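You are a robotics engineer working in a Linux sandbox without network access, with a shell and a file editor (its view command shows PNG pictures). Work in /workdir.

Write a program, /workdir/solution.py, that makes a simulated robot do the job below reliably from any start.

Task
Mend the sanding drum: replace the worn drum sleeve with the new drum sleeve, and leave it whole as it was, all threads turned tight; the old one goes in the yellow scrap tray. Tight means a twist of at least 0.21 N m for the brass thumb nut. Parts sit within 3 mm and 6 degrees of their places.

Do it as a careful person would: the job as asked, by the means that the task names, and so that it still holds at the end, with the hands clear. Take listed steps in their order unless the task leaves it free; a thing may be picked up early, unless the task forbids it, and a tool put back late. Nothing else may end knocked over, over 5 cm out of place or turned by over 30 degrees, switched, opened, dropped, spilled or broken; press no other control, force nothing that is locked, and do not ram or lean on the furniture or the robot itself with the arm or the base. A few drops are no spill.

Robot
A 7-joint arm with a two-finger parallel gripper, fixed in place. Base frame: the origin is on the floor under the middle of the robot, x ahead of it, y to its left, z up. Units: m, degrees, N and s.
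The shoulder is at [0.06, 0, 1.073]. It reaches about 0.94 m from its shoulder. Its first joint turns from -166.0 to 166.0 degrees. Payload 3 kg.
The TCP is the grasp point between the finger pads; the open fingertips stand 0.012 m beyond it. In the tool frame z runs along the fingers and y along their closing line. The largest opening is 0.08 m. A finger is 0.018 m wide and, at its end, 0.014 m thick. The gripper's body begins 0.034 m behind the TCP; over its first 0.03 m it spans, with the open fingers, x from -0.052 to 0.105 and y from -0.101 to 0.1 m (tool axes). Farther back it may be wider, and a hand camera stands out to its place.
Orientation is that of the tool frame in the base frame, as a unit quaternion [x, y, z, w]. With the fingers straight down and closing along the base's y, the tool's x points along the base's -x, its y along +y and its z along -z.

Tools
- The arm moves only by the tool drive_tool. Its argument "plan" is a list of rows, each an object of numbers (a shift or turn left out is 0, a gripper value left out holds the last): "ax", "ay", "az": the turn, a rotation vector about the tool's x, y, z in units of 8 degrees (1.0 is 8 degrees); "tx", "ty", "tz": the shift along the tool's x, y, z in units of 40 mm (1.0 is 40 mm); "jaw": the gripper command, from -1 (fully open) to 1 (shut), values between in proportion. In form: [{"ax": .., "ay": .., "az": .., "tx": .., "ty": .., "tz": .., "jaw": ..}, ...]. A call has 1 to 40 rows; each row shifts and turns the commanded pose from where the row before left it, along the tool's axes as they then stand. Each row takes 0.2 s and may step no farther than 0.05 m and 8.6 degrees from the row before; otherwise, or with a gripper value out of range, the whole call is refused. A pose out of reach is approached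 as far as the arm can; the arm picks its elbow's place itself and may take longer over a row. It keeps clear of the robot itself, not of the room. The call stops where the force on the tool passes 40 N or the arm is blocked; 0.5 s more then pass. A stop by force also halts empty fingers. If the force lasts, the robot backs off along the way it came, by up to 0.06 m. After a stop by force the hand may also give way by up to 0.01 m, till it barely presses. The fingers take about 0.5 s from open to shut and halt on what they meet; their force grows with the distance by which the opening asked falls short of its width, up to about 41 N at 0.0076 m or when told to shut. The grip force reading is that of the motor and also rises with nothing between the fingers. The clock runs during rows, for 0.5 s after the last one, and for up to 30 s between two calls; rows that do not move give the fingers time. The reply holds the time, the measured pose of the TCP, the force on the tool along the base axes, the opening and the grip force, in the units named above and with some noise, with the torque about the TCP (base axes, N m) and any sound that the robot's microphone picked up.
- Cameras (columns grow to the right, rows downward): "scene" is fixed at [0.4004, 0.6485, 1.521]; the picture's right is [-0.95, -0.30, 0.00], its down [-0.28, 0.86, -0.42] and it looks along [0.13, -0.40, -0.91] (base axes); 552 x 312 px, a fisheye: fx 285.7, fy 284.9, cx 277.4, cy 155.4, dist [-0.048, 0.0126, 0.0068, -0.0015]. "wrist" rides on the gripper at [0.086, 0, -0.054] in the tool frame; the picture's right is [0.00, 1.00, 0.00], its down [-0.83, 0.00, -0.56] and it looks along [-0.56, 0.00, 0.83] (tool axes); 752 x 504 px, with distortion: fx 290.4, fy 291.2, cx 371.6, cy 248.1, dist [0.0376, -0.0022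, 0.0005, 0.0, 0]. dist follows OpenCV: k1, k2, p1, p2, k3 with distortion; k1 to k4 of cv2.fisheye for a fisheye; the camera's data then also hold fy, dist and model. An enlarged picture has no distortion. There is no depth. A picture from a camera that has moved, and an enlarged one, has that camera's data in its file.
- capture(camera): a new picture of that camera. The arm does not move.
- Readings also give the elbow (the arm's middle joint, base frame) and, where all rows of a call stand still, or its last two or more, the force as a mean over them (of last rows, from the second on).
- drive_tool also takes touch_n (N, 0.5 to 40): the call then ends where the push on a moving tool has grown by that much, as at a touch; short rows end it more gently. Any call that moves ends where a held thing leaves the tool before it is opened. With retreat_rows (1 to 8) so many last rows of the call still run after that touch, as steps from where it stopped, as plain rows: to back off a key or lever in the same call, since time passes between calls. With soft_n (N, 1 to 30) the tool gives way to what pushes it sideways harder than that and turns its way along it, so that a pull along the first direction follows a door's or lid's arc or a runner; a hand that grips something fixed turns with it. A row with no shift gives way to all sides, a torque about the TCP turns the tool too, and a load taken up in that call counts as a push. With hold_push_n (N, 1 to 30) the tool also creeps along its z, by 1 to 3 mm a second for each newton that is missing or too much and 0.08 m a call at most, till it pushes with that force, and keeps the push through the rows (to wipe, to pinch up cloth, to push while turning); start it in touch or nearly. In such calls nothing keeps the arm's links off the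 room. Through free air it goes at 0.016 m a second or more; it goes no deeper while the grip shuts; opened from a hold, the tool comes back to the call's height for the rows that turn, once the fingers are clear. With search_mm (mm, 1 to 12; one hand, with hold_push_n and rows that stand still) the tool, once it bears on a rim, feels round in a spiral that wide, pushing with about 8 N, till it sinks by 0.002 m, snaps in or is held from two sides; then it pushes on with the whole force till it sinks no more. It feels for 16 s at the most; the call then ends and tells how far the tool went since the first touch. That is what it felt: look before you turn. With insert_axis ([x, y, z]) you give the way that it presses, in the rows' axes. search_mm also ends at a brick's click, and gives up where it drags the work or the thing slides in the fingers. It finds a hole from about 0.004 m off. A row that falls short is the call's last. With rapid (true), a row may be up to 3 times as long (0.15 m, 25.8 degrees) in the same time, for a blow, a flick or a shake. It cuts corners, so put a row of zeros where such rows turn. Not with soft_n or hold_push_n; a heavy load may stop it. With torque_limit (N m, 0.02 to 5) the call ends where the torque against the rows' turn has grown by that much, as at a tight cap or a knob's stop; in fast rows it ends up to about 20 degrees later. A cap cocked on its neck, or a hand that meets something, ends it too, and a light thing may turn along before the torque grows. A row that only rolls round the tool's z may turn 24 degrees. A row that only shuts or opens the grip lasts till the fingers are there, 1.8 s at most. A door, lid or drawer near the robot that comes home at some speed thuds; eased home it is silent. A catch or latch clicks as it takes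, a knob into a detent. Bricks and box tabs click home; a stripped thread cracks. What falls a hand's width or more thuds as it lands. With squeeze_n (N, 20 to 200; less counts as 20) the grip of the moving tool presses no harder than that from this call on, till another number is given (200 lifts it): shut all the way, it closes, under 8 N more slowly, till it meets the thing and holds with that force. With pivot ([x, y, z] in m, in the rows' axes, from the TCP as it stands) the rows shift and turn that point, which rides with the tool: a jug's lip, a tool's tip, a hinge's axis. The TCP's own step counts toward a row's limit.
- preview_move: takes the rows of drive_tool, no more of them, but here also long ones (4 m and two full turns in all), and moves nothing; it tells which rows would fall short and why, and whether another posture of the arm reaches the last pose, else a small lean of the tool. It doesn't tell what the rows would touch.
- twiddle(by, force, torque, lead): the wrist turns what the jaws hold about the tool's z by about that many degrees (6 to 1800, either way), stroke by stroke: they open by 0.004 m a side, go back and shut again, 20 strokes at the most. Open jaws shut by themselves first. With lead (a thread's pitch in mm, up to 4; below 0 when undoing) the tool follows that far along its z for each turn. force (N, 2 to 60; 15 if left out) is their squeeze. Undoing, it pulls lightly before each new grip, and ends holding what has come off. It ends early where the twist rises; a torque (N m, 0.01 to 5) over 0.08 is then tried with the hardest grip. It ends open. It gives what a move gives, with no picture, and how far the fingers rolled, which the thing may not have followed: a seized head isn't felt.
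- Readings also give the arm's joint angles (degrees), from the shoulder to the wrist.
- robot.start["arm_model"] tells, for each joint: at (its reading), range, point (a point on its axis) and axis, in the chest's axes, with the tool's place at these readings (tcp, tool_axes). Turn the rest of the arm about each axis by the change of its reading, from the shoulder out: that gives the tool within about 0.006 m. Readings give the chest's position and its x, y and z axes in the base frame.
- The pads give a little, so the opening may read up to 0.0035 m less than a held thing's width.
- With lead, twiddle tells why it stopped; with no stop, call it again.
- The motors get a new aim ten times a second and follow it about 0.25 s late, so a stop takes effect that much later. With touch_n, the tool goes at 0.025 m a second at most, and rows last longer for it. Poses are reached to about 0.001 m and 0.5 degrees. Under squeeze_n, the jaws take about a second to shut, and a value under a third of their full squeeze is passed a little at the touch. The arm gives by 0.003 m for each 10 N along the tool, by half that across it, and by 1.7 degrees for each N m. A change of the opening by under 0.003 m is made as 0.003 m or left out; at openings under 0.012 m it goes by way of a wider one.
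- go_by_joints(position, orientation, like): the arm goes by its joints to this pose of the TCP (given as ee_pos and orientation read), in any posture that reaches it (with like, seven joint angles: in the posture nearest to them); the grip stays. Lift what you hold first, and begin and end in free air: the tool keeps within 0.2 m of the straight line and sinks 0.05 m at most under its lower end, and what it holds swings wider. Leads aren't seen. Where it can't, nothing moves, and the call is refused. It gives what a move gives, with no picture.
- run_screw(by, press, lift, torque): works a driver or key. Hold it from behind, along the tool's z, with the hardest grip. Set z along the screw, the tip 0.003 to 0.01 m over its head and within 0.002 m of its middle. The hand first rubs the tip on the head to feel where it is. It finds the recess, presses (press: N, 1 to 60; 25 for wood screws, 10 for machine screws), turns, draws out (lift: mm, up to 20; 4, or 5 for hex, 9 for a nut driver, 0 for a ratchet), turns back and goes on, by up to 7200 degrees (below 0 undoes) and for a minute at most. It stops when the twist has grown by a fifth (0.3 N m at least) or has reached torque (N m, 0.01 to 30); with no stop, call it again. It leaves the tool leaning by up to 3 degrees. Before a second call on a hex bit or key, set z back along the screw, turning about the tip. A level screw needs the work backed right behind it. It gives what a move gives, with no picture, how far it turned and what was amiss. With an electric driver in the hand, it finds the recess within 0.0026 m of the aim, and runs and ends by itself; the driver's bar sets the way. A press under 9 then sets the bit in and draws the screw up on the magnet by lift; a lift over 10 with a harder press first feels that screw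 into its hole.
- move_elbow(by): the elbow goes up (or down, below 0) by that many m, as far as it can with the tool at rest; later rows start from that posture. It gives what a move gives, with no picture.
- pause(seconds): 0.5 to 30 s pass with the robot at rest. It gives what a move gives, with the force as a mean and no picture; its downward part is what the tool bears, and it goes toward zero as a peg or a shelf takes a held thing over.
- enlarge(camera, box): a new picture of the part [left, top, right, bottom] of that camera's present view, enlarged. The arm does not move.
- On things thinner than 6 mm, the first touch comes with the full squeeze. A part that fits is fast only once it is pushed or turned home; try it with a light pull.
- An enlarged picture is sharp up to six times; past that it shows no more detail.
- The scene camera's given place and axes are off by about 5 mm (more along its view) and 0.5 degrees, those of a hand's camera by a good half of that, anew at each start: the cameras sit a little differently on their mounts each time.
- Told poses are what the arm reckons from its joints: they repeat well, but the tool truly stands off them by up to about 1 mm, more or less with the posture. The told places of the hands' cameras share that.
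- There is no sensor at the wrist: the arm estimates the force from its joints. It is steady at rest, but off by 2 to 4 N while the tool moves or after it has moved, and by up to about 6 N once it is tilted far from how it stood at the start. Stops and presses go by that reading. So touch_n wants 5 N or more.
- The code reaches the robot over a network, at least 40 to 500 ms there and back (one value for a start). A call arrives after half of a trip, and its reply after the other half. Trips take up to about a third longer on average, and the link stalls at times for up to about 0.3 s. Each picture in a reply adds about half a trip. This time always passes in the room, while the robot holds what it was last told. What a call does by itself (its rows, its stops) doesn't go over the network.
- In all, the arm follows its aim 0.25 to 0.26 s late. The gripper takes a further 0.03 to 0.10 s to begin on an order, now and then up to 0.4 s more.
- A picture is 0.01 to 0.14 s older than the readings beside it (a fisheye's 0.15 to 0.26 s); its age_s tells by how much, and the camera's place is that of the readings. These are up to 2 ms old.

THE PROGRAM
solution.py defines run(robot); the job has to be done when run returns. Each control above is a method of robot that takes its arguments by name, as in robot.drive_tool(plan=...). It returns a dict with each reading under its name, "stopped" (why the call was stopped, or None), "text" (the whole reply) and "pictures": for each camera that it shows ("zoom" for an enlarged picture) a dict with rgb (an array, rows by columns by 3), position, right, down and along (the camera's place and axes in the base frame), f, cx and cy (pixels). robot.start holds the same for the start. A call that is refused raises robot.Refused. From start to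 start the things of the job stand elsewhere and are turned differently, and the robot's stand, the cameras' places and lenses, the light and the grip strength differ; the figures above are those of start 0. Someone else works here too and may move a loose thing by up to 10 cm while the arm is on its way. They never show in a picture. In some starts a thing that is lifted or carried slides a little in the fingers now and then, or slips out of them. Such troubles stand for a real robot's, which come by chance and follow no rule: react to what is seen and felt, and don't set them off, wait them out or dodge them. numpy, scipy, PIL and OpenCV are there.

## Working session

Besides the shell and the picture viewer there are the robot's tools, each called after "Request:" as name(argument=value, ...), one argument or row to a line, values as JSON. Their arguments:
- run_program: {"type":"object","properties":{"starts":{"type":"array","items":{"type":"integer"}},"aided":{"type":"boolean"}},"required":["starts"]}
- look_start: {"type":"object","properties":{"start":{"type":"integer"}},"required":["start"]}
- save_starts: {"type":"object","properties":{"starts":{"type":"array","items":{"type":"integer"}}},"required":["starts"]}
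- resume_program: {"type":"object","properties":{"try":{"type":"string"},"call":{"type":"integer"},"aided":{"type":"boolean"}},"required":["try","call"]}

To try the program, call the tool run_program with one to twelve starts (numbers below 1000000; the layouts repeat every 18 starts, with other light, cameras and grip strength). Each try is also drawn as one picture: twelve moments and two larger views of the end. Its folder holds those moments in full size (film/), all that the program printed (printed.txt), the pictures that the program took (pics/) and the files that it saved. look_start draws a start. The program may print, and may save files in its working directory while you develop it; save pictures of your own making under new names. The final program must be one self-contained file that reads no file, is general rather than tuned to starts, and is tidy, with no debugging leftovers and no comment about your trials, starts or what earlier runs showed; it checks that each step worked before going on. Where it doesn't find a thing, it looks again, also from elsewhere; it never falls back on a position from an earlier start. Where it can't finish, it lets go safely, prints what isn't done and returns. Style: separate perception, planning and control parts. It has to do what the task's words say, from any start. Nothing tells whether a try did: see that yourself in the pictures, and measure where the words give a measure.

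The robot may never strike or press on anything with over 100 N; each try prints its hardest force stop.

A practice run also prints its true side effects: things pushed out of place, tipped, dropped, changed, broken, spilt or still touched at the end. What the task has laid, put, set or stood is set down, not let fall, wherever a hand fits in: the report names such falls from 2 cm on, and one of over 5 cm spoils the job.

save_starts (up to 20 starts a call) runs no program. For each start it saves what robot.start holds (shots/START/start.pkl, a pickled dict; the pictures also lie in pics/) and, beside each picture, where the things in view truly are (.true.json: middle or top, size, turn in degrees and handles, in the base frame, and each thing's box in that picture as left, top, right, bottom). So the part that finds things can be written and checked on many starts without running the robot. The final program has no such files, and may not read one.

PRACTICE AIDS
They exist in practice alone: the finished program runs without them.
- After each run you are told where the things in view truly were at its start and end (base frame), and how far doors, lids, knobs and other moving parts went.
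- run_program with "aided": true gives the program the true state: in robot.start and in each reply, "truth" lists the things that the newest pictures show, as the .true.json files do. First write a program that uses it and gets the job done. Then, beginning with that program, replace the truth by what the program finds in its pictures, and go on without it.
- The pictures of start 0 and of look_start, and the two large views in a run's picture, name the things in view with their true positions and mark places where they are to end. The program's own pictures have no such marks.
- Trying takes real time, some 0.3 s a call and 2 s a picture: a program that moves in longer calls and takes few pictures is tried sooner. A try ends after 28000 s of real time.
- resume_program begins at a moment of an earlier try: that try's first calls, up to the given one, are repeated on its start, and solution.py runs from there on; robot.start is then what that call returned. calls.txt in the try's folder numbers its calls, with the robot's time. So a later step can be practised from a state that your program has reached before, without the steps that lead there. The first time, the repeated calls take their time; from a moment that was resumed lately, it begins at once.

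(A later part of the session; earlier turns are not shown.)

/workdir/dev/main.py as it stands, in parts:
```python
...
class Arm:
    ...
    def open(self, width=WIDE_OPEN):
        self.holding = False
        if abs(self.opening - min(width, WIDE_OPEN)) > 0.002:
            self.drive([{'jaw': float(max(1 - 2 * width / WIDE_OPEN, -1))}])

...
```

View /workdir/work/m2.png

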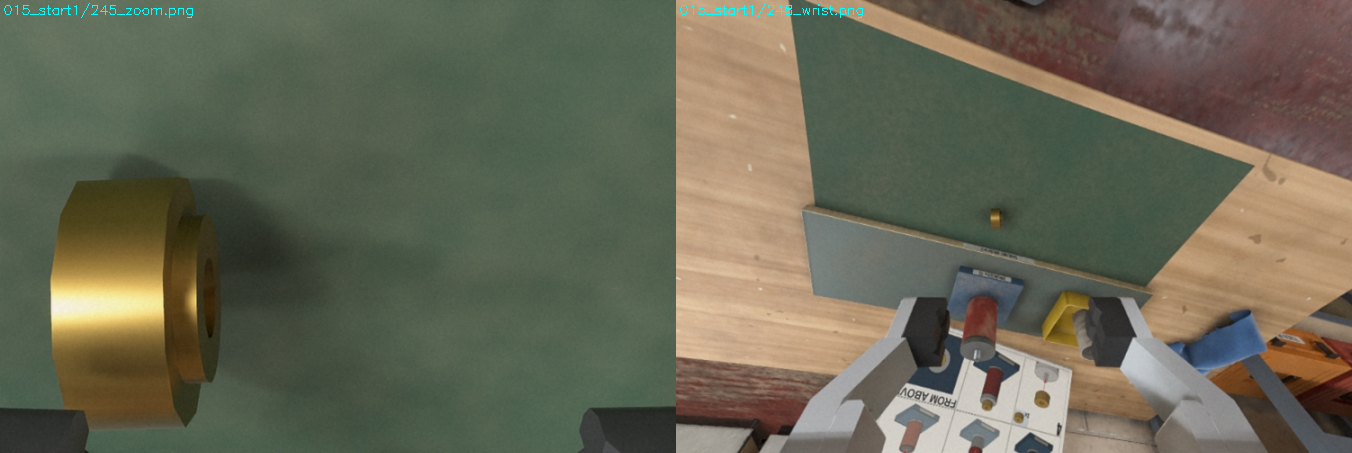

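```bash
cd /workdir && for s in 4 0; do echo == $s; cut -c1-175 runs/015_start$s/log.txt | awk '/> tighten/{p=1} p' | awk '/> ease_home/{e++; printf "\nE%d: ", e} e>=1 && e<=5 && /drive/ && /g [34]/ {match($0,/F\[[^]]*\]/); f=substr($0,RSTART,RLENGTH); match($0,/Tz [-0-9.]+/); t=substr($0,RSTART+3,RLENGTH-3); match($0,/yaw [-0-9.]+/); y=substr($0,RSTART+4,RLENGTH-4); match($0,/w 0.0[0-9]+/); w=substr($0,RSTART+5,RLENGTH-5); printf "%s:%s/%s%s ", y,t,w, ($0~/STOP/?"S":"")} e>=1 && e<=5 && /fit NUT/{print "\n", $0}'; done; python3 - <<'EOF'
import pickle
for s in (4,0):
    F=pickle.load(open(f'runs/015_start{s}/fits.pkl','rb'))
    print([(f['truth']['brass thumb nut']['yaw'],f['truth']['sanding drum']['yaw']) for f in F if f['tag']=='NUT'][30:56])
EOF
```

```text
== 4

E1: 54.7:-0.16/302 38.9:-0.02/302 22.6:0.11/302 18.6:0.05/302 14.5:0.02/302 -1.3:0.06/302 -5.2:-0.02/302 
 [ 280   495.3]     fit NUT [0.5309 0.5619 0.8718] yaw 42.6 tilt 0.0 q 0.84 err_mm [-2.1 -0.1 -1.2] true yaw -29.0 tilt 0 (0.2s)

 [ 282   498.3]     fit NUT [0.5311 0.5622 0.8723] yaw 42.6 tilt 0.0 q 0.76 err_mm [-1.9 0.2 -0.7] true yaw -29.0 tilt 0 (0.1s)
-185.0:0.04/302 
E2: -185.0:0.03/302 -201.1:-0.12/302 -217.0:-0.26/302 -232.7:-0.03/302 -248.8:-0.12/302 -264.8:-0.06/302 78.8:0.00/302 62.9:-0.06/302 46.8:0.12/302 30.9:-0.11/302 15.2:-0.04/302 -1.0:0.01/302 -17.0:-0.02/302 
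 [ 301   529.6]     fit NUT [0.5309 0.5606 0.8715] yaw -149.4 tilt 0.0 q 0.86 err_mm [-2.1 0.6 -0.5] true yaw 140.0 tilt 0 (0.1s)
-185.0:0.01/319 
E3: -185.0:0.00/319 -186.9:0.12/302S -188.0:-0.33/302S -189.1:-0.49/302S -190.1:-0.61/302S -190.7:-0.44/302S -191.6:-0.49/302S -192.4:-0.52/302S -193.3:-0.54/302S -194.0:-0.26/302S -194.8:-0.40/302S -195.5:-0.41/302S -196.4:-0.60/302S 
 [ 319   551.3]     fit NUT [0.5304 0.5601 0.8717] yaw -160.8 tilt 0.0 q 0.78 err_mm [-1.6 0.1 -0.3] true yaw 96.0 tilt 0 (0.1s)
-184.5:-0.03/319 
E4: -184.6:-0.26/319 -197.7:-0.69/302S -198.6:-0.58/302S -199.8:-0.46/302S -200.6:-0.43/302S -201.2:-0.53/302S -202.1:-0.52/302S -203.0:-0.46/302S -203.9:-0.38/302S -205.0:-0.26/302S -205.8:-0.41/302S -206.6:-0.35/302S -207.3:-0.42/302S 
 [ 336   572.0]     fit NUT [0.5299 0.5590 0.8718] yaw -183.5 tilt 0.0 q 0.87 err_mm [-1.1 -0.0 -0.2] true yaw 85.0 tilt 0 (0.1s)
-185.0:0.05/325 
E5: -185.0:-0.04/325 -185.8:-0.57/326S -187.5:-0.35/325S -189.9:-0.43/323S -205.1:-0.05/305 -207.5:-0.44/302S -208.4:-0.83/302S -209.4:-0.33/302S -210.2:-0.42/302S -211.0:-0.47/302S -211.7:-0.60/302S -212.3:-0.37/302S -213.1:-0.26/302S 
 [ 356   596.4]     fit NUT [0.5288 0.5576 0.8712] yaw -211.5 tilt 0.0 q 0.88 err_mm [-2.2 0.6 -0.8] true yaw 79.0 tilt 0 (0.1s)
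-184.6:0.18/323 
E6: 
E7: 
E8: 
E9: 
E10: 
E11: 
E12: 
E13: 
E14: 
E15: 
E16: 
E17: 
E18: 
E19: 
E20: 
E21: 
E22: 
E23: 
E24: 
E25: 
E26: 
E27: 
E28: 
E29: 
E30: 
E31: 
E32: 
E33: 
E34: 
E35: 
E36: 
E37: 
E38: 
E39: 
E40: 
E41: 
E42: 
E43: 
E44: 
E45: 
E46: 
E47: 
E48: 
E49: 
E50: 
E51: 
E52: 
E53: 
E54: 
E55: 
E56: 
E57: 
E58: 
E59: 
E60: 
E61: 
E62: 
E63: 
E64: 
E65: 
E66: 
E67: 
E68: 
E69: 
E70: 
E71: 
E72: 
E73: 
E74: 
E75: 
E76: 
E77: 
E78: 
E79: 
E80: 
E81: 
E82: 
E83: 
E84: 
E85: 
E86: 
E87: 
E88: 
E89: 
E90: 
E91: 
E92: 
E93: 
E94: 
E95: 
E96: 
E97: 
E98: 
E99: 
E100: 
E101: 
E102: 
E103: 
E104: 
E105: 
E106: 
E107: 
E108: 
E109: 
E110: 
E111: 
E112: 
E113: 
E114: 
E115: 
E116: 
E117: 
E118: 
E119: 
E120: 
E121: 
E122: 
E123: 
E124: 
E125: 
E126: 
E127: 
E128: 
E129: 
E130: 
E131: 
E132: 
E133: 
E134: 
E135: 
E136: 
E137: 
E138: 
E139: 
E140: 
E141: 
E142: == 0

E1: 84.4:0.04/301 68.5:-0.06/301 52.5:-0.03/301 36.7:-0.07/301 20.4:-0.06/301 4.4:0.07/301 -11.4:0.02/301 
 [ 294   481.9]     fit NUT [0.5330 0.5568 0.8722] yaw -139.6 tilt 0.0 q 0.89 err_mm [0.0 -1.2 0.2] true yaw 146.0 tilt 0 (0.1s)
-185.4:-0.03/301 
E2: -185.4:0.01/301 -200.9:0.14/301 -208.7:-0.41/304S -208.4:-0.24/301 
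 [ 303   493.3]     fit NUT [0.5341 0.5556 0.8729] yaw -162.9 tilt 0.0 q 0.79 err_mm [1.1 -1.4 0.9] true yaw 129.0 tilt 0 (0.1s)
-185.2:-0.11/325 -209.5:0.09/304S 
E3: -209.5:-0.08/301 -210.4:-0.54/301S -211.3:-0.39/301S -212.2:-0.51/304S -211.8:-0.31/301 
 [ 316   508.8]     fit NUT [0.5336 0.5551 0.8724] yaw -189.9 tilt 0.0 q 0.88 err_mm [0.6 -0.9 0.4] true yaw 125.0 tilt 0 (0.1s)
-184.6:-0.04/325 
E4: -184.5:-0.09/325 -186.1:-0.22/325S -187.0:-0.31/325S -188.1:-0.38/325S -189.6:-0.37/325S -191.4:-0.27/325S -207.2:-0.18/310 -212.8:-0.40/304S -213.7:-0.37/301S -214.6:-0.32/301S -215.7:-0.60/304S -215.3:-0.38/301 
 [ 333   529.4]     fit NUT [0.5322 0.5554 0.8719] yaw -221.2 tilt 0.0 q 0.88 err_mm [-0.8 -1.6 -0.1] true yaw 122.0 tilt 0 (0.1s)
-184.8:0.06/322 
E5: -184.7:0.11/322 -185.5:-0.10/322S -185.7:-0.17/322S -185.7:-0.01/322S -186.3:-0.10/322S -186.5:-0.01/322S -187.9:-0.27/325S -187.6:-0.02/322 
 [ 348   546.2]     fit NUT [0.5324 0.5545 0.8719] yaw -224.4 tilt 0.0 q 0.88 err_mm [-0.6 -1.5 -0.1] true yaw 122.0 tilt 0 (0.1s)
-185.0:0.03/322 
E6: 
E7: 
E8: 
E9: 
E10: 
E11: 
E12: 
E13: 
E14: 
E15: 
E16: 
E17: 
E18: 
E19: 
E20: 
E21: 
E22: 
E23: 
E24: 
E25: 
E26: 
E27: 
E28: 
E29: 
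E30: 
E31: 
E32: 
E33: 
E34: 
E35: 
E36: 
E37: 
E38: 
E39: 
E40: 
E41: 
E42: 
E43: 
E44: 
E45: 
E46: 
E47: 
E48: 
E49: 
E50: 
E51: 
E52: 
E53: 
E54: 
E55: 
E56: 
E57: 
E58: 
E59: 
E60: 
E61: 
E62: 
E63: 
E64: 
E65: 
E66: 
E67: 
E68: [(136.0, -45.0), (136.0, -45.0), (137.0, -45.0), (137.0, -45.0), (137.0, -45.0), (137.0, -45.0), (137.0, -45.0), (137.0, -45.0), (137.0, -45.0), (138.0, -45.0), (138.0, -45.0), (138.0, -45.0), (138.0, -45.0), (138.0, -45.0), (138.0, -45.0), (138.0, -45.0), (-41.0, -45.0), (153.0, -45.0), (-28.0, -45.0), (152.0, -45.0), (-29.0, -45.0), (151.0, -45.0), (-29.0, -45.0), (-29.0, -45.0), (151.0, -45.0), (-29.0, -45.0)]
[(142.0, -45.0), (142.0, -45.0), (142.0, -45.0), (145.0, -45.0), (145.0, -45.0), (145.0, -45.0), (145.0, -45.0), (145.0, -45.0), (145.0, -45.0), (145.0, -45.0), (-28.0, -45.0), (152.0, -45.0), (-28.0, -45.0), (151.0, -45.0), (-28.0, -45.0), (152.0, -45.0), (-29.0, -45.0), (151.0, -45.0), (-29.0, -45.0), (151.0, -45.0), (-28.0, -45.0), (146.0, -45.0), (129.0, -46.0), (125.0, -47.0), (122.0, -51.0), (122.0, -52.0)]
```

```bash
cd /workdir; ls; ls dev; ls runs | tail -30; wc -l dev/main.py; cat dev/build.sh; cat dev/wrap.py
```

```text
dev
pics
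runs
shots
solution.py
start0
work
a.py
build.sh
cal1.py
cal2.py
cal3.py
cal4.py
cal5.py
e1.py
e10.py
e2.py
e3.py
e4.py
e5.py
e6.py
e7.py
e8.py
e9.py
lib0.py
lib1.py
main.py
mont.py
off.py
t_detect.py
vis.py
wrap.py
005_start0
006_start0
007_start0
008_start0
009_start0
010_start0
011_start0
012_start1
013_start10
013_start12
013_start13
013_start2
013_start5
013_start7
013_start8
013_start9
014_start0
014_start1
014_start12
014_start3
014_start4
014_start8
015_start0
015_start1
015_start12
015_start2
015_start3
015_start4
015_start6
015_start8
1330 dev/main.py
#!/bin/bash
cd /workdir
if [ "$1" = final ]; then cp dev/main.py solution.py; else cat dev/main.py dev/wrap.py > solution.py; fi
python3 -c "import ast;ast.parse(open('solution.py').read())" && python3 -c "import solution" && echo built


# ---------------------------------------------------------------- DEV WRAPPER
import time as _time, traceback as _tb, functools as _ft
_LOG = []
_FITS = []
import pickle as _pickle
_TRUTH = {}
_NAMES = {'nut': 'brass thumb nut', 'washer': 'clamp washer', 'worn sleeve': 'worn drum sleeve', 'new sleeve': 'new drum sleeve'}
_STATE = {'n': 0, 'pics': 0, 'clock': 0.0}
def _log(s):
    _LOG.append(f"[{_STATE['n']:4d} {_STATE['clock']:7.1f}] {s}")
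def _f(v, k=4):
    return '[' + ' '.join(f'{x:.{k}f}' for x in v) + ']'
def _note_truth(r):
    for t in r.get('truth', []) or []:
        if 'centre' in t:
            _TRUTH[t['name']] = t
class _Proxy:
    def __init__(self, robot):
        self._r = robot
        self.start = robot.start
        self.Refused = robot.Refused
        _note_truth(robot.start)
    def __getattr__(self, name):
        fn = getattr(self._r, name)
        def call(**kw):
            _STATE['n'] += 1
            r = fn(**kw)
            _STATE['clock'] = r.get('clock', _STATE['clock']) or _STATE['clock']
            _note_truth(r)
            if name == 'drive_tool':
                p = Pose(np.array(r['ee_pos']), Rot.from_quat(r['orientation']))
                opts = {k: v for k, v in kw.items() if k != 'plan'}
                jaw = [row['jaw'] for row in kw['plan'] if 'jaw' in row]
                snd = [l for l in r['text'].split('\n') if any(w in l.lower() for w in ('sound', 'heard', 'thud', 'crack', 'click'))]
                _log(f"  drive n={len(kw['plan'])} {opts or ''} {'jaw=%.2f' % jaw[0] if jaw else ''} -> {_f(p.p)} yaw {p.yaw:.1f} lean {180-p.tilt:.1f} F{_f(r['wrist_force'],1)} Tz {r['ft_torque'][2]:.2f} w {r['gripper_width']:.4f} g {r['grip_force']:.0f} j7 {r['joint angles'][6]:.0f} {'STOP ' + str(r['stopped'])[11:60] if r['stopped'] else ''} {snd or ''}")
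            else:
                _STATE['pics'] += 1
                _log(f"  {name} pic#{_STATE['pics']} {kw.get('box', '')}")
            return r
        return call
def _cmp(name, pose):
    t = _TRUTH.get(name)
    if t is None or pose is None:
        return ''
    h = {'sanding drum': 0.129, 'yellow scrap tray': 0.035, 'brass thumb nut': 0.016, 'clamp washer': 0.009}.get(name, 0.074)
    return f" err_mm {_f((pose.apply(h / 2 * UP) - t['centre']) * 1000, 1)} true yaw {t['yaw']} tilt {t['tilt']}"
def _desc(p):
    return 'None' if p is None else f'{_f(p.p)} yaw {p.yaw:.1f} tilt {p.tilt:.1f}'
_fit0 = fit
def fit(view, shape, guesses, free, span, rise=0.0, cover=(), least=0.6):
    t0 = _time.process_time()
    r = _fit0(view, shape, guesses, free, span, rise, cover, least)
    tag = {DRUM: 'DRUM', WHOLE_DRUM: 'WHOLE', CAP: 'CAP', (TRAY,): 'TRAY', NUT.shape: 'NUT', WASHER.shape: 'WASHER', NEW.shape: 'SLEEVE', (BASE,): 'BASE'}.get(shape, '?')
    name = {'DRUM': 'sanding drum', 'WHOLE': 'sanding drum', 'CAP': 'sanding drum', 'BASE': 'sanding drum', 'TRAY': 'yellow scrap tray', 'NUT': 'brass thumb nut', 'WASHER': 'clamp washer'}.get(tag)
    if tag == 'SLEEVE' and r is not None:
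        c = [n for n in ('worn drum sleeve', 'new drum sleeve') if n in _TRUTH]
        name = min(c, key=lambda n: np.linalg.norm(np.array(_TRUTH[n]['centre'][:2]) - r.p[:2]), default=None)
    q = agreement(view, shape, r, cover) if r is not None else 0
    _pk = lambda p: None if p is None else (p.p, p.R.as_quat())
    _sh = lambda s: [tuple(vars(x).values()) for x in s]
    _FITS.append(dict(pic=_STATE['pics'], tag=tag, name=name, camera=_pk(view.camera), tool=_pk(view.tool), opening=view.opening, guesses=[_pk(g) for g in guesses],
                      free=free, span=span, rise=rise, cover=[(_sh(s), _pk(p)) for s, p in cover], result=_pk(r), q=q, truth=dict(_TRUTH)))
    _log(f"    fit {tag} {_desc(r)} q {q:.2f}{_cmp(name, r)} ({_time.process_time()-t0:.1f}s)")
    return r
def _trace(cls, names):
    for n in names:
        def make(n, f):
            @_ft.wraps(f)
            def g(self, *a, **k):
                args = ' '.join(x.name if isinstance(x, Part) else (f'{x:.4g}' if isinstance(x, (int, float)) else '') for x in a)
                _log(f'> {n} {args}')
                try:
                    r = f(self, *a, **k)
                except Exception as e:
                    _log(f'< {n} raised {type(e).__name__}: {e}')
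                    raise
                if isinstance(r, (bool, float, np.bool_)):
                    _log(f'< {n} = {r}')
                return r
            return g
        if hasattr(cls, n):
            setattr(cls, n, make(n, getattr(cls, n)))
_trace(Job, [n for n in vars(Job) if not n.startswith('_') and callable(getattr(Job, n)) and n not in
             ('steps', 'attempt', 'seat', 'on_drum', 'things', 'obstacles', 'cover', 'set_drum', 'safe_height', 'travel', 'opening_for',
              'plan_grip', 'tool_for', 'nut_gap', 'stroke_start', 'vantages', 'in_tray', 'see', 'see_grasp', 'see_drum', 'front')])
_run0 = run
def run(robot):
    try:
        _run0(_Proxy(robot))
    except BaseException:
        print(_tb.format_exc())
        _LOG.append(_tb.format_exc())
    finally:
        _pickle.dump(_FITS, open('fits.pkl', 'wb'))
        open('log.txt', 'w').write('\n'.join(_LOG) + '\n')
        print('calls', _STATE['n'], 'pics', _STATE['pics'], 'clock', _STATE['clock'])
```

```bash
cd /workdir; sed -n 1,480p dev/main.py
```

```text
"""Replace the sleeve of a sanding drum.

The nut and the washer come off and are parked, the worn sleeve goes in the scrap
tray, and the new sleeve, the washer and the nut go back on; the nut is turned tight.

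Sections: models, perception, planning, control, and the job that ties them together.
Lengths are in m and angles in degrees, unless a name says otherwise.
"""
from dataclasses import dataclass

import cv2
import numpy as np
from scipy.ndimage import gaussian_filter1d
from scipy.optimize import least_squares
from scipy.spatial.transform import Rotation as Rot


class Trouble(Exception):
    """A step did not work; it may be tried again."""


class GiveUp(Exception):
    """The job cannot be finished."""


# ======================================================================== models

UP = np.array([0.0, 0.0, 1.0])


def wrap(angle, period=360.0):
    return (angle + period / 2) % period - period / 2


def direction(yaw):
    return np.array([np.cos(np.radians(yaw)), np.sin(np.radians(yaw)), 0.0])


def bearing(vector):
    return float(np.degrees(np.arctan2(vector[1], vector[0])))


def apart(a, b):
    """Horizontal distance of two points."""
    return float(np.linalg.norm(a[:2] - b[:2]))


@dataclass(frozen=True)
class Pose:
    p: np.ndarray
    R: Rot

    def __mul__(self, other):
        return Pose(self.apply(other.p), self.R * other.R)

    def inv(self):
        return Pose(-self.R.inv().apply(self.p), self.R.inv())

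    def apply(self, points):
        return points @ self.R.as_matrix().T + self.p

    def local(self, points):
        return (points - self.p) @ self.R.as_matrix()

    def shifted(self, shift):
        return Pose(self.p + shift, self.R)

    def at_height(self, z):
        return self.shifted((z - self.p[2]) * UP)

    def turned(self, angle):
        """Turned on the spot about the vertical."""
        return Pose(self.p, Rot.from_euler('z', angle, degrees=True) * self.R)

    def nudged(self, change):
        """Changed by a shift and a rotation vector (radians) about the pose's own axes."""
        return Pose(self.p + change[:3], self.R * Rot.from_rotvec(change[3:]))

    @property
    def axis(self):
        return self.R.apply(UP)

    @property
    def yaw(self):
        return bearing(self.R.apply([0.0, 1.0, 0.0])) - 90.0

    @property
    def tilt(self):
        return float(np.degrees(np.arccos(np.clip(self.axis[2], -1, 1))))


def upright(position, yaw=0.0):
    return Pose(np.array(position, float), Rot.from_euler('z', yaw, degrees=True))


@dataclass(frozen=True)
class Prism:
    """A round, many-sided or rectangular section of a thing, along the thing's z."""
    radius: float          # to the flats, if it has any
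    low: float
    high: float
    bore: float = 0.0
    sides: int = 0         # 0 is round
    stretch: float = 1.0   # length over width of a rectangle
    foot: bool = True      # whether its lower edge shows

    def raised(self, by):
        return Prism(self.radius, self.low + by, self.high + by, self.bore, self.sides, self.stretch, self.foot)


@dataclass(frozen=True)
class Part:
    """A loose part; its origin is the middle of its underside."""
    name: str
    body: Prism
    seat: float            # height of its place on the drum, over the drum's underside
    hold: float            # height of the TCP over its underside when it is gripped
    squeeze: float
    redness: tuple = (-99, 99)
    yellowness: tuple = (-99, 99)

    @property
    def shape(self):
        return (self.body,)

    @property
    def height(self):
        return self.body.high

    @property
    def width(self):
        return 2 * self.body.radius


HARD, GENTLE = 200, 20
SLEEVE = Prism(0.0271, 0.0, 0.074, bore=0.0251)
NUT = Part('nut', Prism(0.0163, 0.0, 0.016, bore=0.00525), 0.115, 0.0145, HARD, yellowness=(18, 99))
WASHER = Part('washer', Prism(0.0275, 0.0, 0.009, bore=0.0055), 0.106, 0.0135, HARD, redness=(-12, 12))
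WORN = Part('worn sleeve', SLEEVE, 0.031, 0.069, GENTLE, redness=(-12, 13))
NEW = Part('new sleeve', SLEEVE, 0.031, 0.069, GENTLE, redness=(13, 99))

BASE = Prism(0.060, 0.0, 0.016, sides=4, foot=False)
FLANGE = Prism(0.0275, 0.027, 0.031, foot=False)
CORE = Prism(0.0245, 0.031, 0.1035)
SPINDLE = Prism(0.0048, 0.1055, 0.1275)
DRUM = (BASE, FLANGE, CORE, SPINDLE)
CAP = (WASHER.body.raised(WASHER.seat), Prism(0.0163, 0.115, 0.131, bore=0.00525, foot=False))
WHOLE_DRUM = (BASE, SLEEVE.raised(WORN.seat)) + CAP
TRAY = Prism(0.060, 0.0, 0.035, sides=4, stretch=1.25, foot=False)
TRAY_FLOOR = 0.004
BOARD_THICKNESS = 0.017
SPINDLE_TOP = 0.129
PITCH = 0.0015
FLAT = 30.0                # from one flat of the nut to the next

FINGERTIP = 0.012          # beyond the TCP
WIDE_OPEN = 0.08


# ==================================================================== perception

class View:
    """A picture of the hand camera, with the camera's corrected pose."""

    def __init__(self, picture, camera_in_tool, opening, mount):
        self.rgb = picture['rgb']
        smooth = cv2.GaussianBlur(self.rgb.astype(np.float32) / 255, (0, 0), 0.8)
        self.lab = cv2.cvtColor(smooth, cv2.COLOR_RGB2Lab)
        self.f = np.array([picture['f'], picture.get('fy', picture['f'])], float)
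        self.centre = np.array([picture['cx'], picture['cy']], float)
        self.dist = np.array(picture.get('dist', np.zeros(5)), float)
        self.told = told_camera(picture)
        self.tool = self.told * camera_in_tool.inv()
        self.camera = self.told * mount
        self.opening = opening
        self.fields = {}

    def project(self, points, camera=None):
        q = (camera or self.camera).local(points)
        xy = q[..., :2] / np.maximum(q[..., 2:], 1e-3)
        r2 = np.minimum((xy ** 2).sum(-1, keepdims=True), 4.0)
        return xy * (1 + r2 * (self.dist[0] + r2 * self.dist[1])) * self.f + self.centre

    def on_level(self, pixels, z):
        """Where the pixels' rays meet the height z; None if one of them does not."""
        seen = (pixels - self.centre) / self.f
        xy = seen
        for _ in range(4):
            r2 = (xy ** 2).sum(-1, keepdims=True)
            xy = seen / (1 + r2 * (self.dist[0] + r2 * self.dist[1]))
        rays = self.camera.R.apply(np.column_stack([xy, np.ones(len(xy))]))
        if rays[:, 2].max() > -0.15:
            return None
        return self.camera.p + rays * ((z - self.camera.p[2]) / rays[:, 2:])

    def shows(self, points):
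        """Which points lie in the picture and not behind a finger."""
        px = self.project(points)
        shown = ((px > 3) & (px < np.array(self.rgb.shape[1::-1]) - 4)).all(-1)
        eye, local = self.tool.local(self.camera.p), self.tool.local(points)
        for x in (0.010, 0.0, -0.010):
            along = (x - eye[0]) / np.minimum(local[..., :1] - eye[0], -1e-6)
            q = eye + along * (local - eye)
            out = np.abs(q[..., 1]) - self.opening / 2
            finger = (q[..., 2] < FINGERTIP + 0.001) & (out > 0) & (out < 0.016 - 1.2 * np.minimum(q[..., 2], 0))
            shown &= ~(finger & (along[..., 0] < 1))
        return shown

    def edge_field(self, blur):
        """Edge directions as doubled angles, weighted so that all clear edges count alike."""
        blur = round(max(blur, 0.5), 1)
        if blur not in self.fields:
            self.fields[blur] = cv2.GaussianBlur(edge_directions(self.lab), (0, 0), blur)
        return self.fields[blur]


def told_camera(picture):
    axes = np.column_stack([picture['right'], picture['down'], picture['along']])
    return Pose(np.array(picture['position'], float), Rot.from_matrix(axes))


def sample(image, pixels):
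    pixels = pixels.astype(np.float32)
    return cv2.remap(image, pixels[..., 0], pixels[..., 1], cv2.INTER_LINEAR, borderMode=cv2.BORDER_REPLICATE)


def edge_directions(lab):
    lab = cv2.GaussianBlur(lab, (0, 0), 0.7)
    gx, gy = cv2.Sobel(lab, -1, 1, 0, scale=0.125), cv2.Sobel(lab, -1, 0, 1, scale=0.125)
    xx, xy, yy = (gx * gx).sum(2), (gx * gy).sum(2), (gy * gy).sum(2)
    return np.dstack([xx - yy, 2 * xy]) / (xx + yy + 1.0)[..., None]


def doubled(normals):
    return np.column_stack([normals[:, 0] ** 2 - normals[:, 1] ** 2, 2 * normals[:, 0] * normals[:, 1]])


def rim(radius, z, sides=0, stretch=1.0):
    """Points on a level outline, with their tangents."""
    count = int(np.clip(radius / 0.00035, 24, 84))
    each = count // sides if sides else 1
    angles = np.repeat(np.linspace(0, 2 * np.pi, sides or count, endpoint=False), each)
    out = np.column_stack([np.cos(angles), np.sin(angles), 0 * angles])
    tangents = np.cross(UP, out)
    points = out * radius
    if sides:
        points += tangents * np.tile(np.linspace(-0.8, 0.8, each), sides)[:, None] * radius * np.tan(np.pi / sides)
    return points * [stretch, 1, 1] + z * UP, tangents


def prism_edges(prism, eye):
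    """The edges of a prism that face an eye in the prism's own frame."""
    top, bottom = (prism.high, prism.low) if eye[2] > prism.low else (prism.low, prism.high)
    edges = [rim(prism.radius, top, prism.sides, prism.stretch)]
    if prism.bore:
        edges.append(rim(prism.bore, top))
    if prism.foot:
        points, tangents = rim(prism.radius, bottom, prism.sides, prism.stretch)
        front = ((eye - points) * np.cross(tangents, UP)).sum(1) > 0.1 * np.linalg.norm(eye - points, axis=1)
        edges.append((points[front], tangents[front]))
    distance = np.hypot(*eye[:2])
    if not prism.sides and distance > 1.1 * prism.radius:
        heights = np.linspace(prism.low, prism.high, int((prism.high - prism.low) / 0.003) + 3)[1:-1, None]
        for side in (-1, 1):
            flank = direction(bearing(eye) + side * np.degrees(np.arccos(prism.radius / distance)))
            edges.append((prism.radius * flank + heights * UP, np.tile(UP, (len(heights), 1))))
    return np.vstack([e[0] for e in edges]), np.vstack([e[1] for e in edges])


def hidden_by(prism, points, eye, margin):
    """Which points the prism, taken as round and solid, hides from the eye."""
    sight = eye - points
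    rise = np.where(np.abs(sight[:, 2]) < 1e-6, 1e-6, sight[:, 2])
    first, last = np.sort([(prism.low + 3e-4 - points[:, 2]) / rise, (prism.high - 3e-4 - points[:, 2]) / rise], axis=0)
    first, last = np.maximum(first, 0), np.minimum(last, 1)
    nearest = -(points[:, :2] * sight[:, :2]).sum(1) / np.maximum((sight[:, :2] ** 2).sum(1), 1e-12)
    closest = points[:, :2] + np.clip(nearest, first, last)[:, None] * sight[:, :2]
    return (first < last) & (np.linalg.norm(closest, axis=1) < prism.radius + margin)


def outline(view, shape, pose, cover=()):
    """Visible edge points and tangents of a shape, in its own frame. cover: other (shape, pose) pairs."""
    eye = pose.local(view.camera.p)
    all_points, all_tangents = [], []
    for prism in shape:
        points, tangents = prism_edges(prism, eye)
        world = pose.apply(points)
        seen = view.shows(world)
        for other in shape:
            if other is not prism:
                seen &= ~hidden_by(other, points, eye, 3e-4)
        for other_shape, other_pose in cover:
            for other in other_shape:
                seen &= ~hidden_by(other, other_pose.local(world), other_pose.local(view.camera.p), 1e-3)
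        all_points.append(points[seen])
        all_tangents.append(tangents[seen])
    return np.vstack(all_points), np.vstack(all_tangents)


def in_picture(view, pose, points, tangents):
    """Pixels, and normals in the picture, of edge points."""
    px = view.project(pose.apply(points))
    along = view.project(pose.apply(points + 1e-4 * tangents)) - px
    along /= np.maximum(np.linalg.norm(along, axis=1, keepdims=True), 1e-9)
    return px, along[:, ::-1] * [1, -1]


def nearest_edges(view, px, normals, reach):
    """For each pixel the best edge along its normal: its offset and its strength."""
    steps = np.arange(-reach - 3, reach + 3.01, 0.5)
    lines = px[:, None] + steps[:, None] * normals[:, None]
    along = (normals[:, ::-1] * [1, -1])[:, None]
    profile = np.mean([sample(view.lab, lines + k * along) for k in range(-2, 3)], axis=0)
    slope = 2 * np.linalg.norm(gaussian_filter1d(profile, 1.2, axis=1, order=1), axis=2)
    before, here, after, steps = slope[:, :-2], slope[:, 1:-1], slope[:, 2:], steps[1:-1]
    peak = (here >= before) & (here > after) & (np.abs(steps) <= reach)
    merit = peak * np.sqrt(here) * np.exp(-(steps / reach) ** 2)
    best = (np.arange(len(px)), merit.argmax(1))
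    bend = np.minimum(before[best] - 2 * here[best] + after[best], -1e-9)
    found = peak[best]
    return found * (steps[best[1]] + 0.25 * (before[best] - after[best]) / bend), found * here[best]


def agreement(view, shape, pose, cover=()):
    """How well the picture bears out the shape at this pose: about 0 by chance, 1 at best."""
    points, tangents = outline(view, shape, pose, cover)
    if len(points) < 30:
        return 0.0
    px, normals = in_picture(view, pose, points, tangents)
    allowed = max(1.3, 0.0003 * view.f[0] / np.linalg.norm(pose.apply(points.mean(0)) - view.camera.p))
    offset, strength = nearest_edges(view, px, normals, np.ceil(2 * allowed))
    aligned = (sample(view.edge_field(0.5), (px + offset[:, None] * normals)[None])[0] * doubled(normals)).sum(1)
    return float(np.mean((strength > 0.5) & (np.abs(offset) < allowed) & (aligned > 0.15)))


def sweep(view, shape, pose, span, rise, cover=()):
    """The best of all shifts of a shape within span sideways and rise up or down."""
    points, tangents = outline(view, shape, pose, cover)
    if len(points) < 30:
        return pose
    pick = np.linspace(0, len(points) - 1, min(len(points), 120)).astype(int)
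    px, normals = in_picture(view, pose, points[pick], tangents[pick])
    world = pose.apply(points[pick])
    ray = world.mean(0) - view.camera.p
    pixel = np.linalg.norm(ray) / view.f[0]
    step = max(2.5 * pixel, span / 20)
    size = np.linalg.norm(px - px.mean(0), axis=1).mean()
    levels = int(np.ceil(rise * size * pixel / (step * max(abs(ray[2]), 0.02))))
    side = np.arange(-np.ceil(span / step), np.ceil(span / step) + 1) * step
    grid = np.stack(np.meshgrid(side, side, [0.0]), -1).reshape(-1, 3)
    field, wanted = view.edge_field(0.6 * step / pixel), doubled(normals)
    best_score, best_shift = -np.inf, None
    for dz in np.linspace(-rise, rise, 2 * levels + 1):
        shifts = grid + ray * dz / min(ray[2], -0.02)
        scores = (sample(field, view.project(world + shifts[:, None])) * wanted).sum((1, 2))
        if scores.max() > best_score:
            best_score, best_shift = scores.max(), shifts[scores.argmax()]
    return pose.shifted(best_shift)


LEVEL, SHIFT, TILT, SPIN = (0, 1), (0, 1, 2), (3, 4), (5,)


def refine(view, shape, pose, free, cover=(), reaches=(8, 5, 3, 2, 2)):
    """Pull the shape's outline onto the picture's edges, changing only the free coordinates."""
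    spread = np.eye(6)[:, list(free)] * np.array([0.001] * 3 + [0.03] * 3)[:, None]
    for reach in reaches:
        points, tangents = outline(view, shape, pose, cover)
        if len(points) < 30:
            break
        px, normals = in_picture(view, pose, points, tangents)
        offset, strength = nearest_edges(view, px, normals, reach)
        weight = np.clip(strength / 3, 0, 1)

        def misfit(x):
            moved = view.project(pose.nudged(spread @ x).apply(points)) - px
            return np.append(((moved * normals).sum(1) - offset) * weight, 0.1 * x)

        solved = least_squares(misfit, np.zeros(len(free)), loss='cauchy', f_scale=reach / 4, max_nfev=10)
        pose = pose.nudged(spread @ solved.x)
    return pose


def fit(view, shape, guesses, free, span, rise=0.0, cover=(), least=0.6):
    """The shape's pose near one of the guesses, or None if the picture does not show it there."""
    best_score, best = least, None
    for guess in guesses:
        pose = sweep(view, shape, guess, span, rise, cover) if span else guess
        pose = refine(view, shape, pose, free, cover)
        score = agreement(view, shape, pose, cover)
        if score > best_score:
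            best_score, best = score, pose
        if score > 0.9:
            break
    return best


def has_colour(view, part, pose):
    """Whether the wall and the end that face the camera have the part's colour."""
    body, eye = part.body, pose.local(view.camera.p)
    wall = np.vstack([rim(body.radius, share * part.height)[0] for share in (0.25, 0.5, 0.75)])
    wall = wall[((eye - wall) * wall)[:, :2].sum(1) > 0.2 * body.radius * np.linalg.norm(eye - wall, axis=1)]
    end = rim((body.radius + body.bore) / 2, part.height * (eye[2] > 0))[0]
    points = pose.apply(np.vstack([wall, end]))
    points = points[view.shows(points)]
    if not len(points):
        return False
    _, red, yellow = np.percentile(sample(view.lab, view.project(points)[None])[0], 60, axis=0)
    return part.redness[0] < red < part.redness[1] and part.yellowness[0] < yellow < part.yellowness[1]


def fit_part(view, part, guess, span, rise, cover=(), tilts=False):
    """A part near its expected pose, or None."""
    pose = fit(view, part.shape, [guess], SHIFT + (TILT if tilts else ()), span, rise, cover)
    return pose if pose is not None and has_colour(view, part, pose) else None


def fit_held(view, part, guess):
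    """A part in the fingers; it may have swung about their closing line."""
    pose = fit_part(view, part, guess, 0.004, 0.004, tilts=True)
    for swing in (6, -6, 14, -14, 24, -24):
        if pose is not None and agreement(view, part.shape, pose) > 0.8:
            break
        swung = view.tool * Pose(np.zeros(3), Rot.from_euler('y', swing, degrees=True)) * view.tool.inv() * guess
        other = fit_part(view, part, swung, 0.008, 0.008, tilts=True)
        found = [p for p in (pose, other) if p is not None]
        pose = max(found, key=lambda p: agreement(view, part.shape, p), default=None)
    return pose


def blobs(channel, thresholds):
    """Convex outlines of the patches in which a colour channel passes each of the thresholds."""
    for threshold in thresholds:
        mask = cv2.morphologyEx((channel > threshold).astype(np.uint8), cv2.MORPH_OPEN, np.ones((3, 3), np.uint8))
        for contour in cv2.findContours(mask, cv2.RETR_EXTERNAL, cv2.CHAIN_APPROX_SIMPLE)[0]:
            if cv2.contourArea(contour) > 400:
                yield cv2.convexHull(contour)[:, 0].astype(float)


def rectangle_on_level(view, hull, z):
    """Middle, length, width, yaw and filled share of a patch taken to lie at the height z."""
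    points = view.on_level(hull, z)
    if points is None:
        return None
    flat = points[:, :2].astype(np.float32)
    middle, (length, width), yaw = cv2.minAreaRect(flat)
    if width > length:
        length, width, yaw = width, length, yaw + 90
    return np.append(middle, z), length, width, yaw, cv2.contourArea(flat) / max(length * width, 1e-9)


def detect_drum(view):
    """The assembled drum, found by its blue square base, whose size gives its distance."""
    guesses = []
    for hull in blobs(-view.lab[..., 2], range(20, -9, -4)):
        found = rectangle_on_level(view, hull, view.camera.p[2] - 0.3)
        if found is None or found[1] > 1.35 * found[2] or found[4] < 0.8:
            continue
        middle, _, width, yaw, _ = found
        top = view.camera.p + (middle - view.camera.p) * 2 * BASE.radius / width
        known = any(np.linalg.norm(g.p + BASE.high * UP - top) < 0.012 for g in guesses)
        if 0.15 < np.linalg.norm(top - view.camera.p) < 0.9 and not known:
            guesses.append(upright(top - BASE.high * UP, yaw))
    return fit(view, WHOLE_DRUM, guesses, SHIFT + SPIN, 0.02, 0.03)


def detect_tray(view, level, cover=(), before=None):
    """The yellow tray, standing at about the height level."""
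    guesses = []
    for hull in blobs(view.lab[..., 2] - view.lab[..., 1], range(46, 21, -6)):
        found = rectangle_on_level(view, hull, level + TRAY.high)
        if found is not None and 0.125 < found[1] < 0.2 and 0.1 < found[2] < 0.165 and found[4] > 0.8:
            if not any(apart(g.p, found[0]) < 0.005 for g in guesses):
                guesses.append(upright(found[0] - TRAY.high * UP, found[3]))
    return fit(view, (TRAY,), guesses + ([before] if before else []), LEVEL + SPIN, 0.02, 0, cover, least=0.55)


def ground_plan(view, middle, z, cell=0.0015, half=0.42):
    """The picture as seen from straight above on the level z: points, colours, and what is shown."""
    side = np.arange(-half, half, cell)
```

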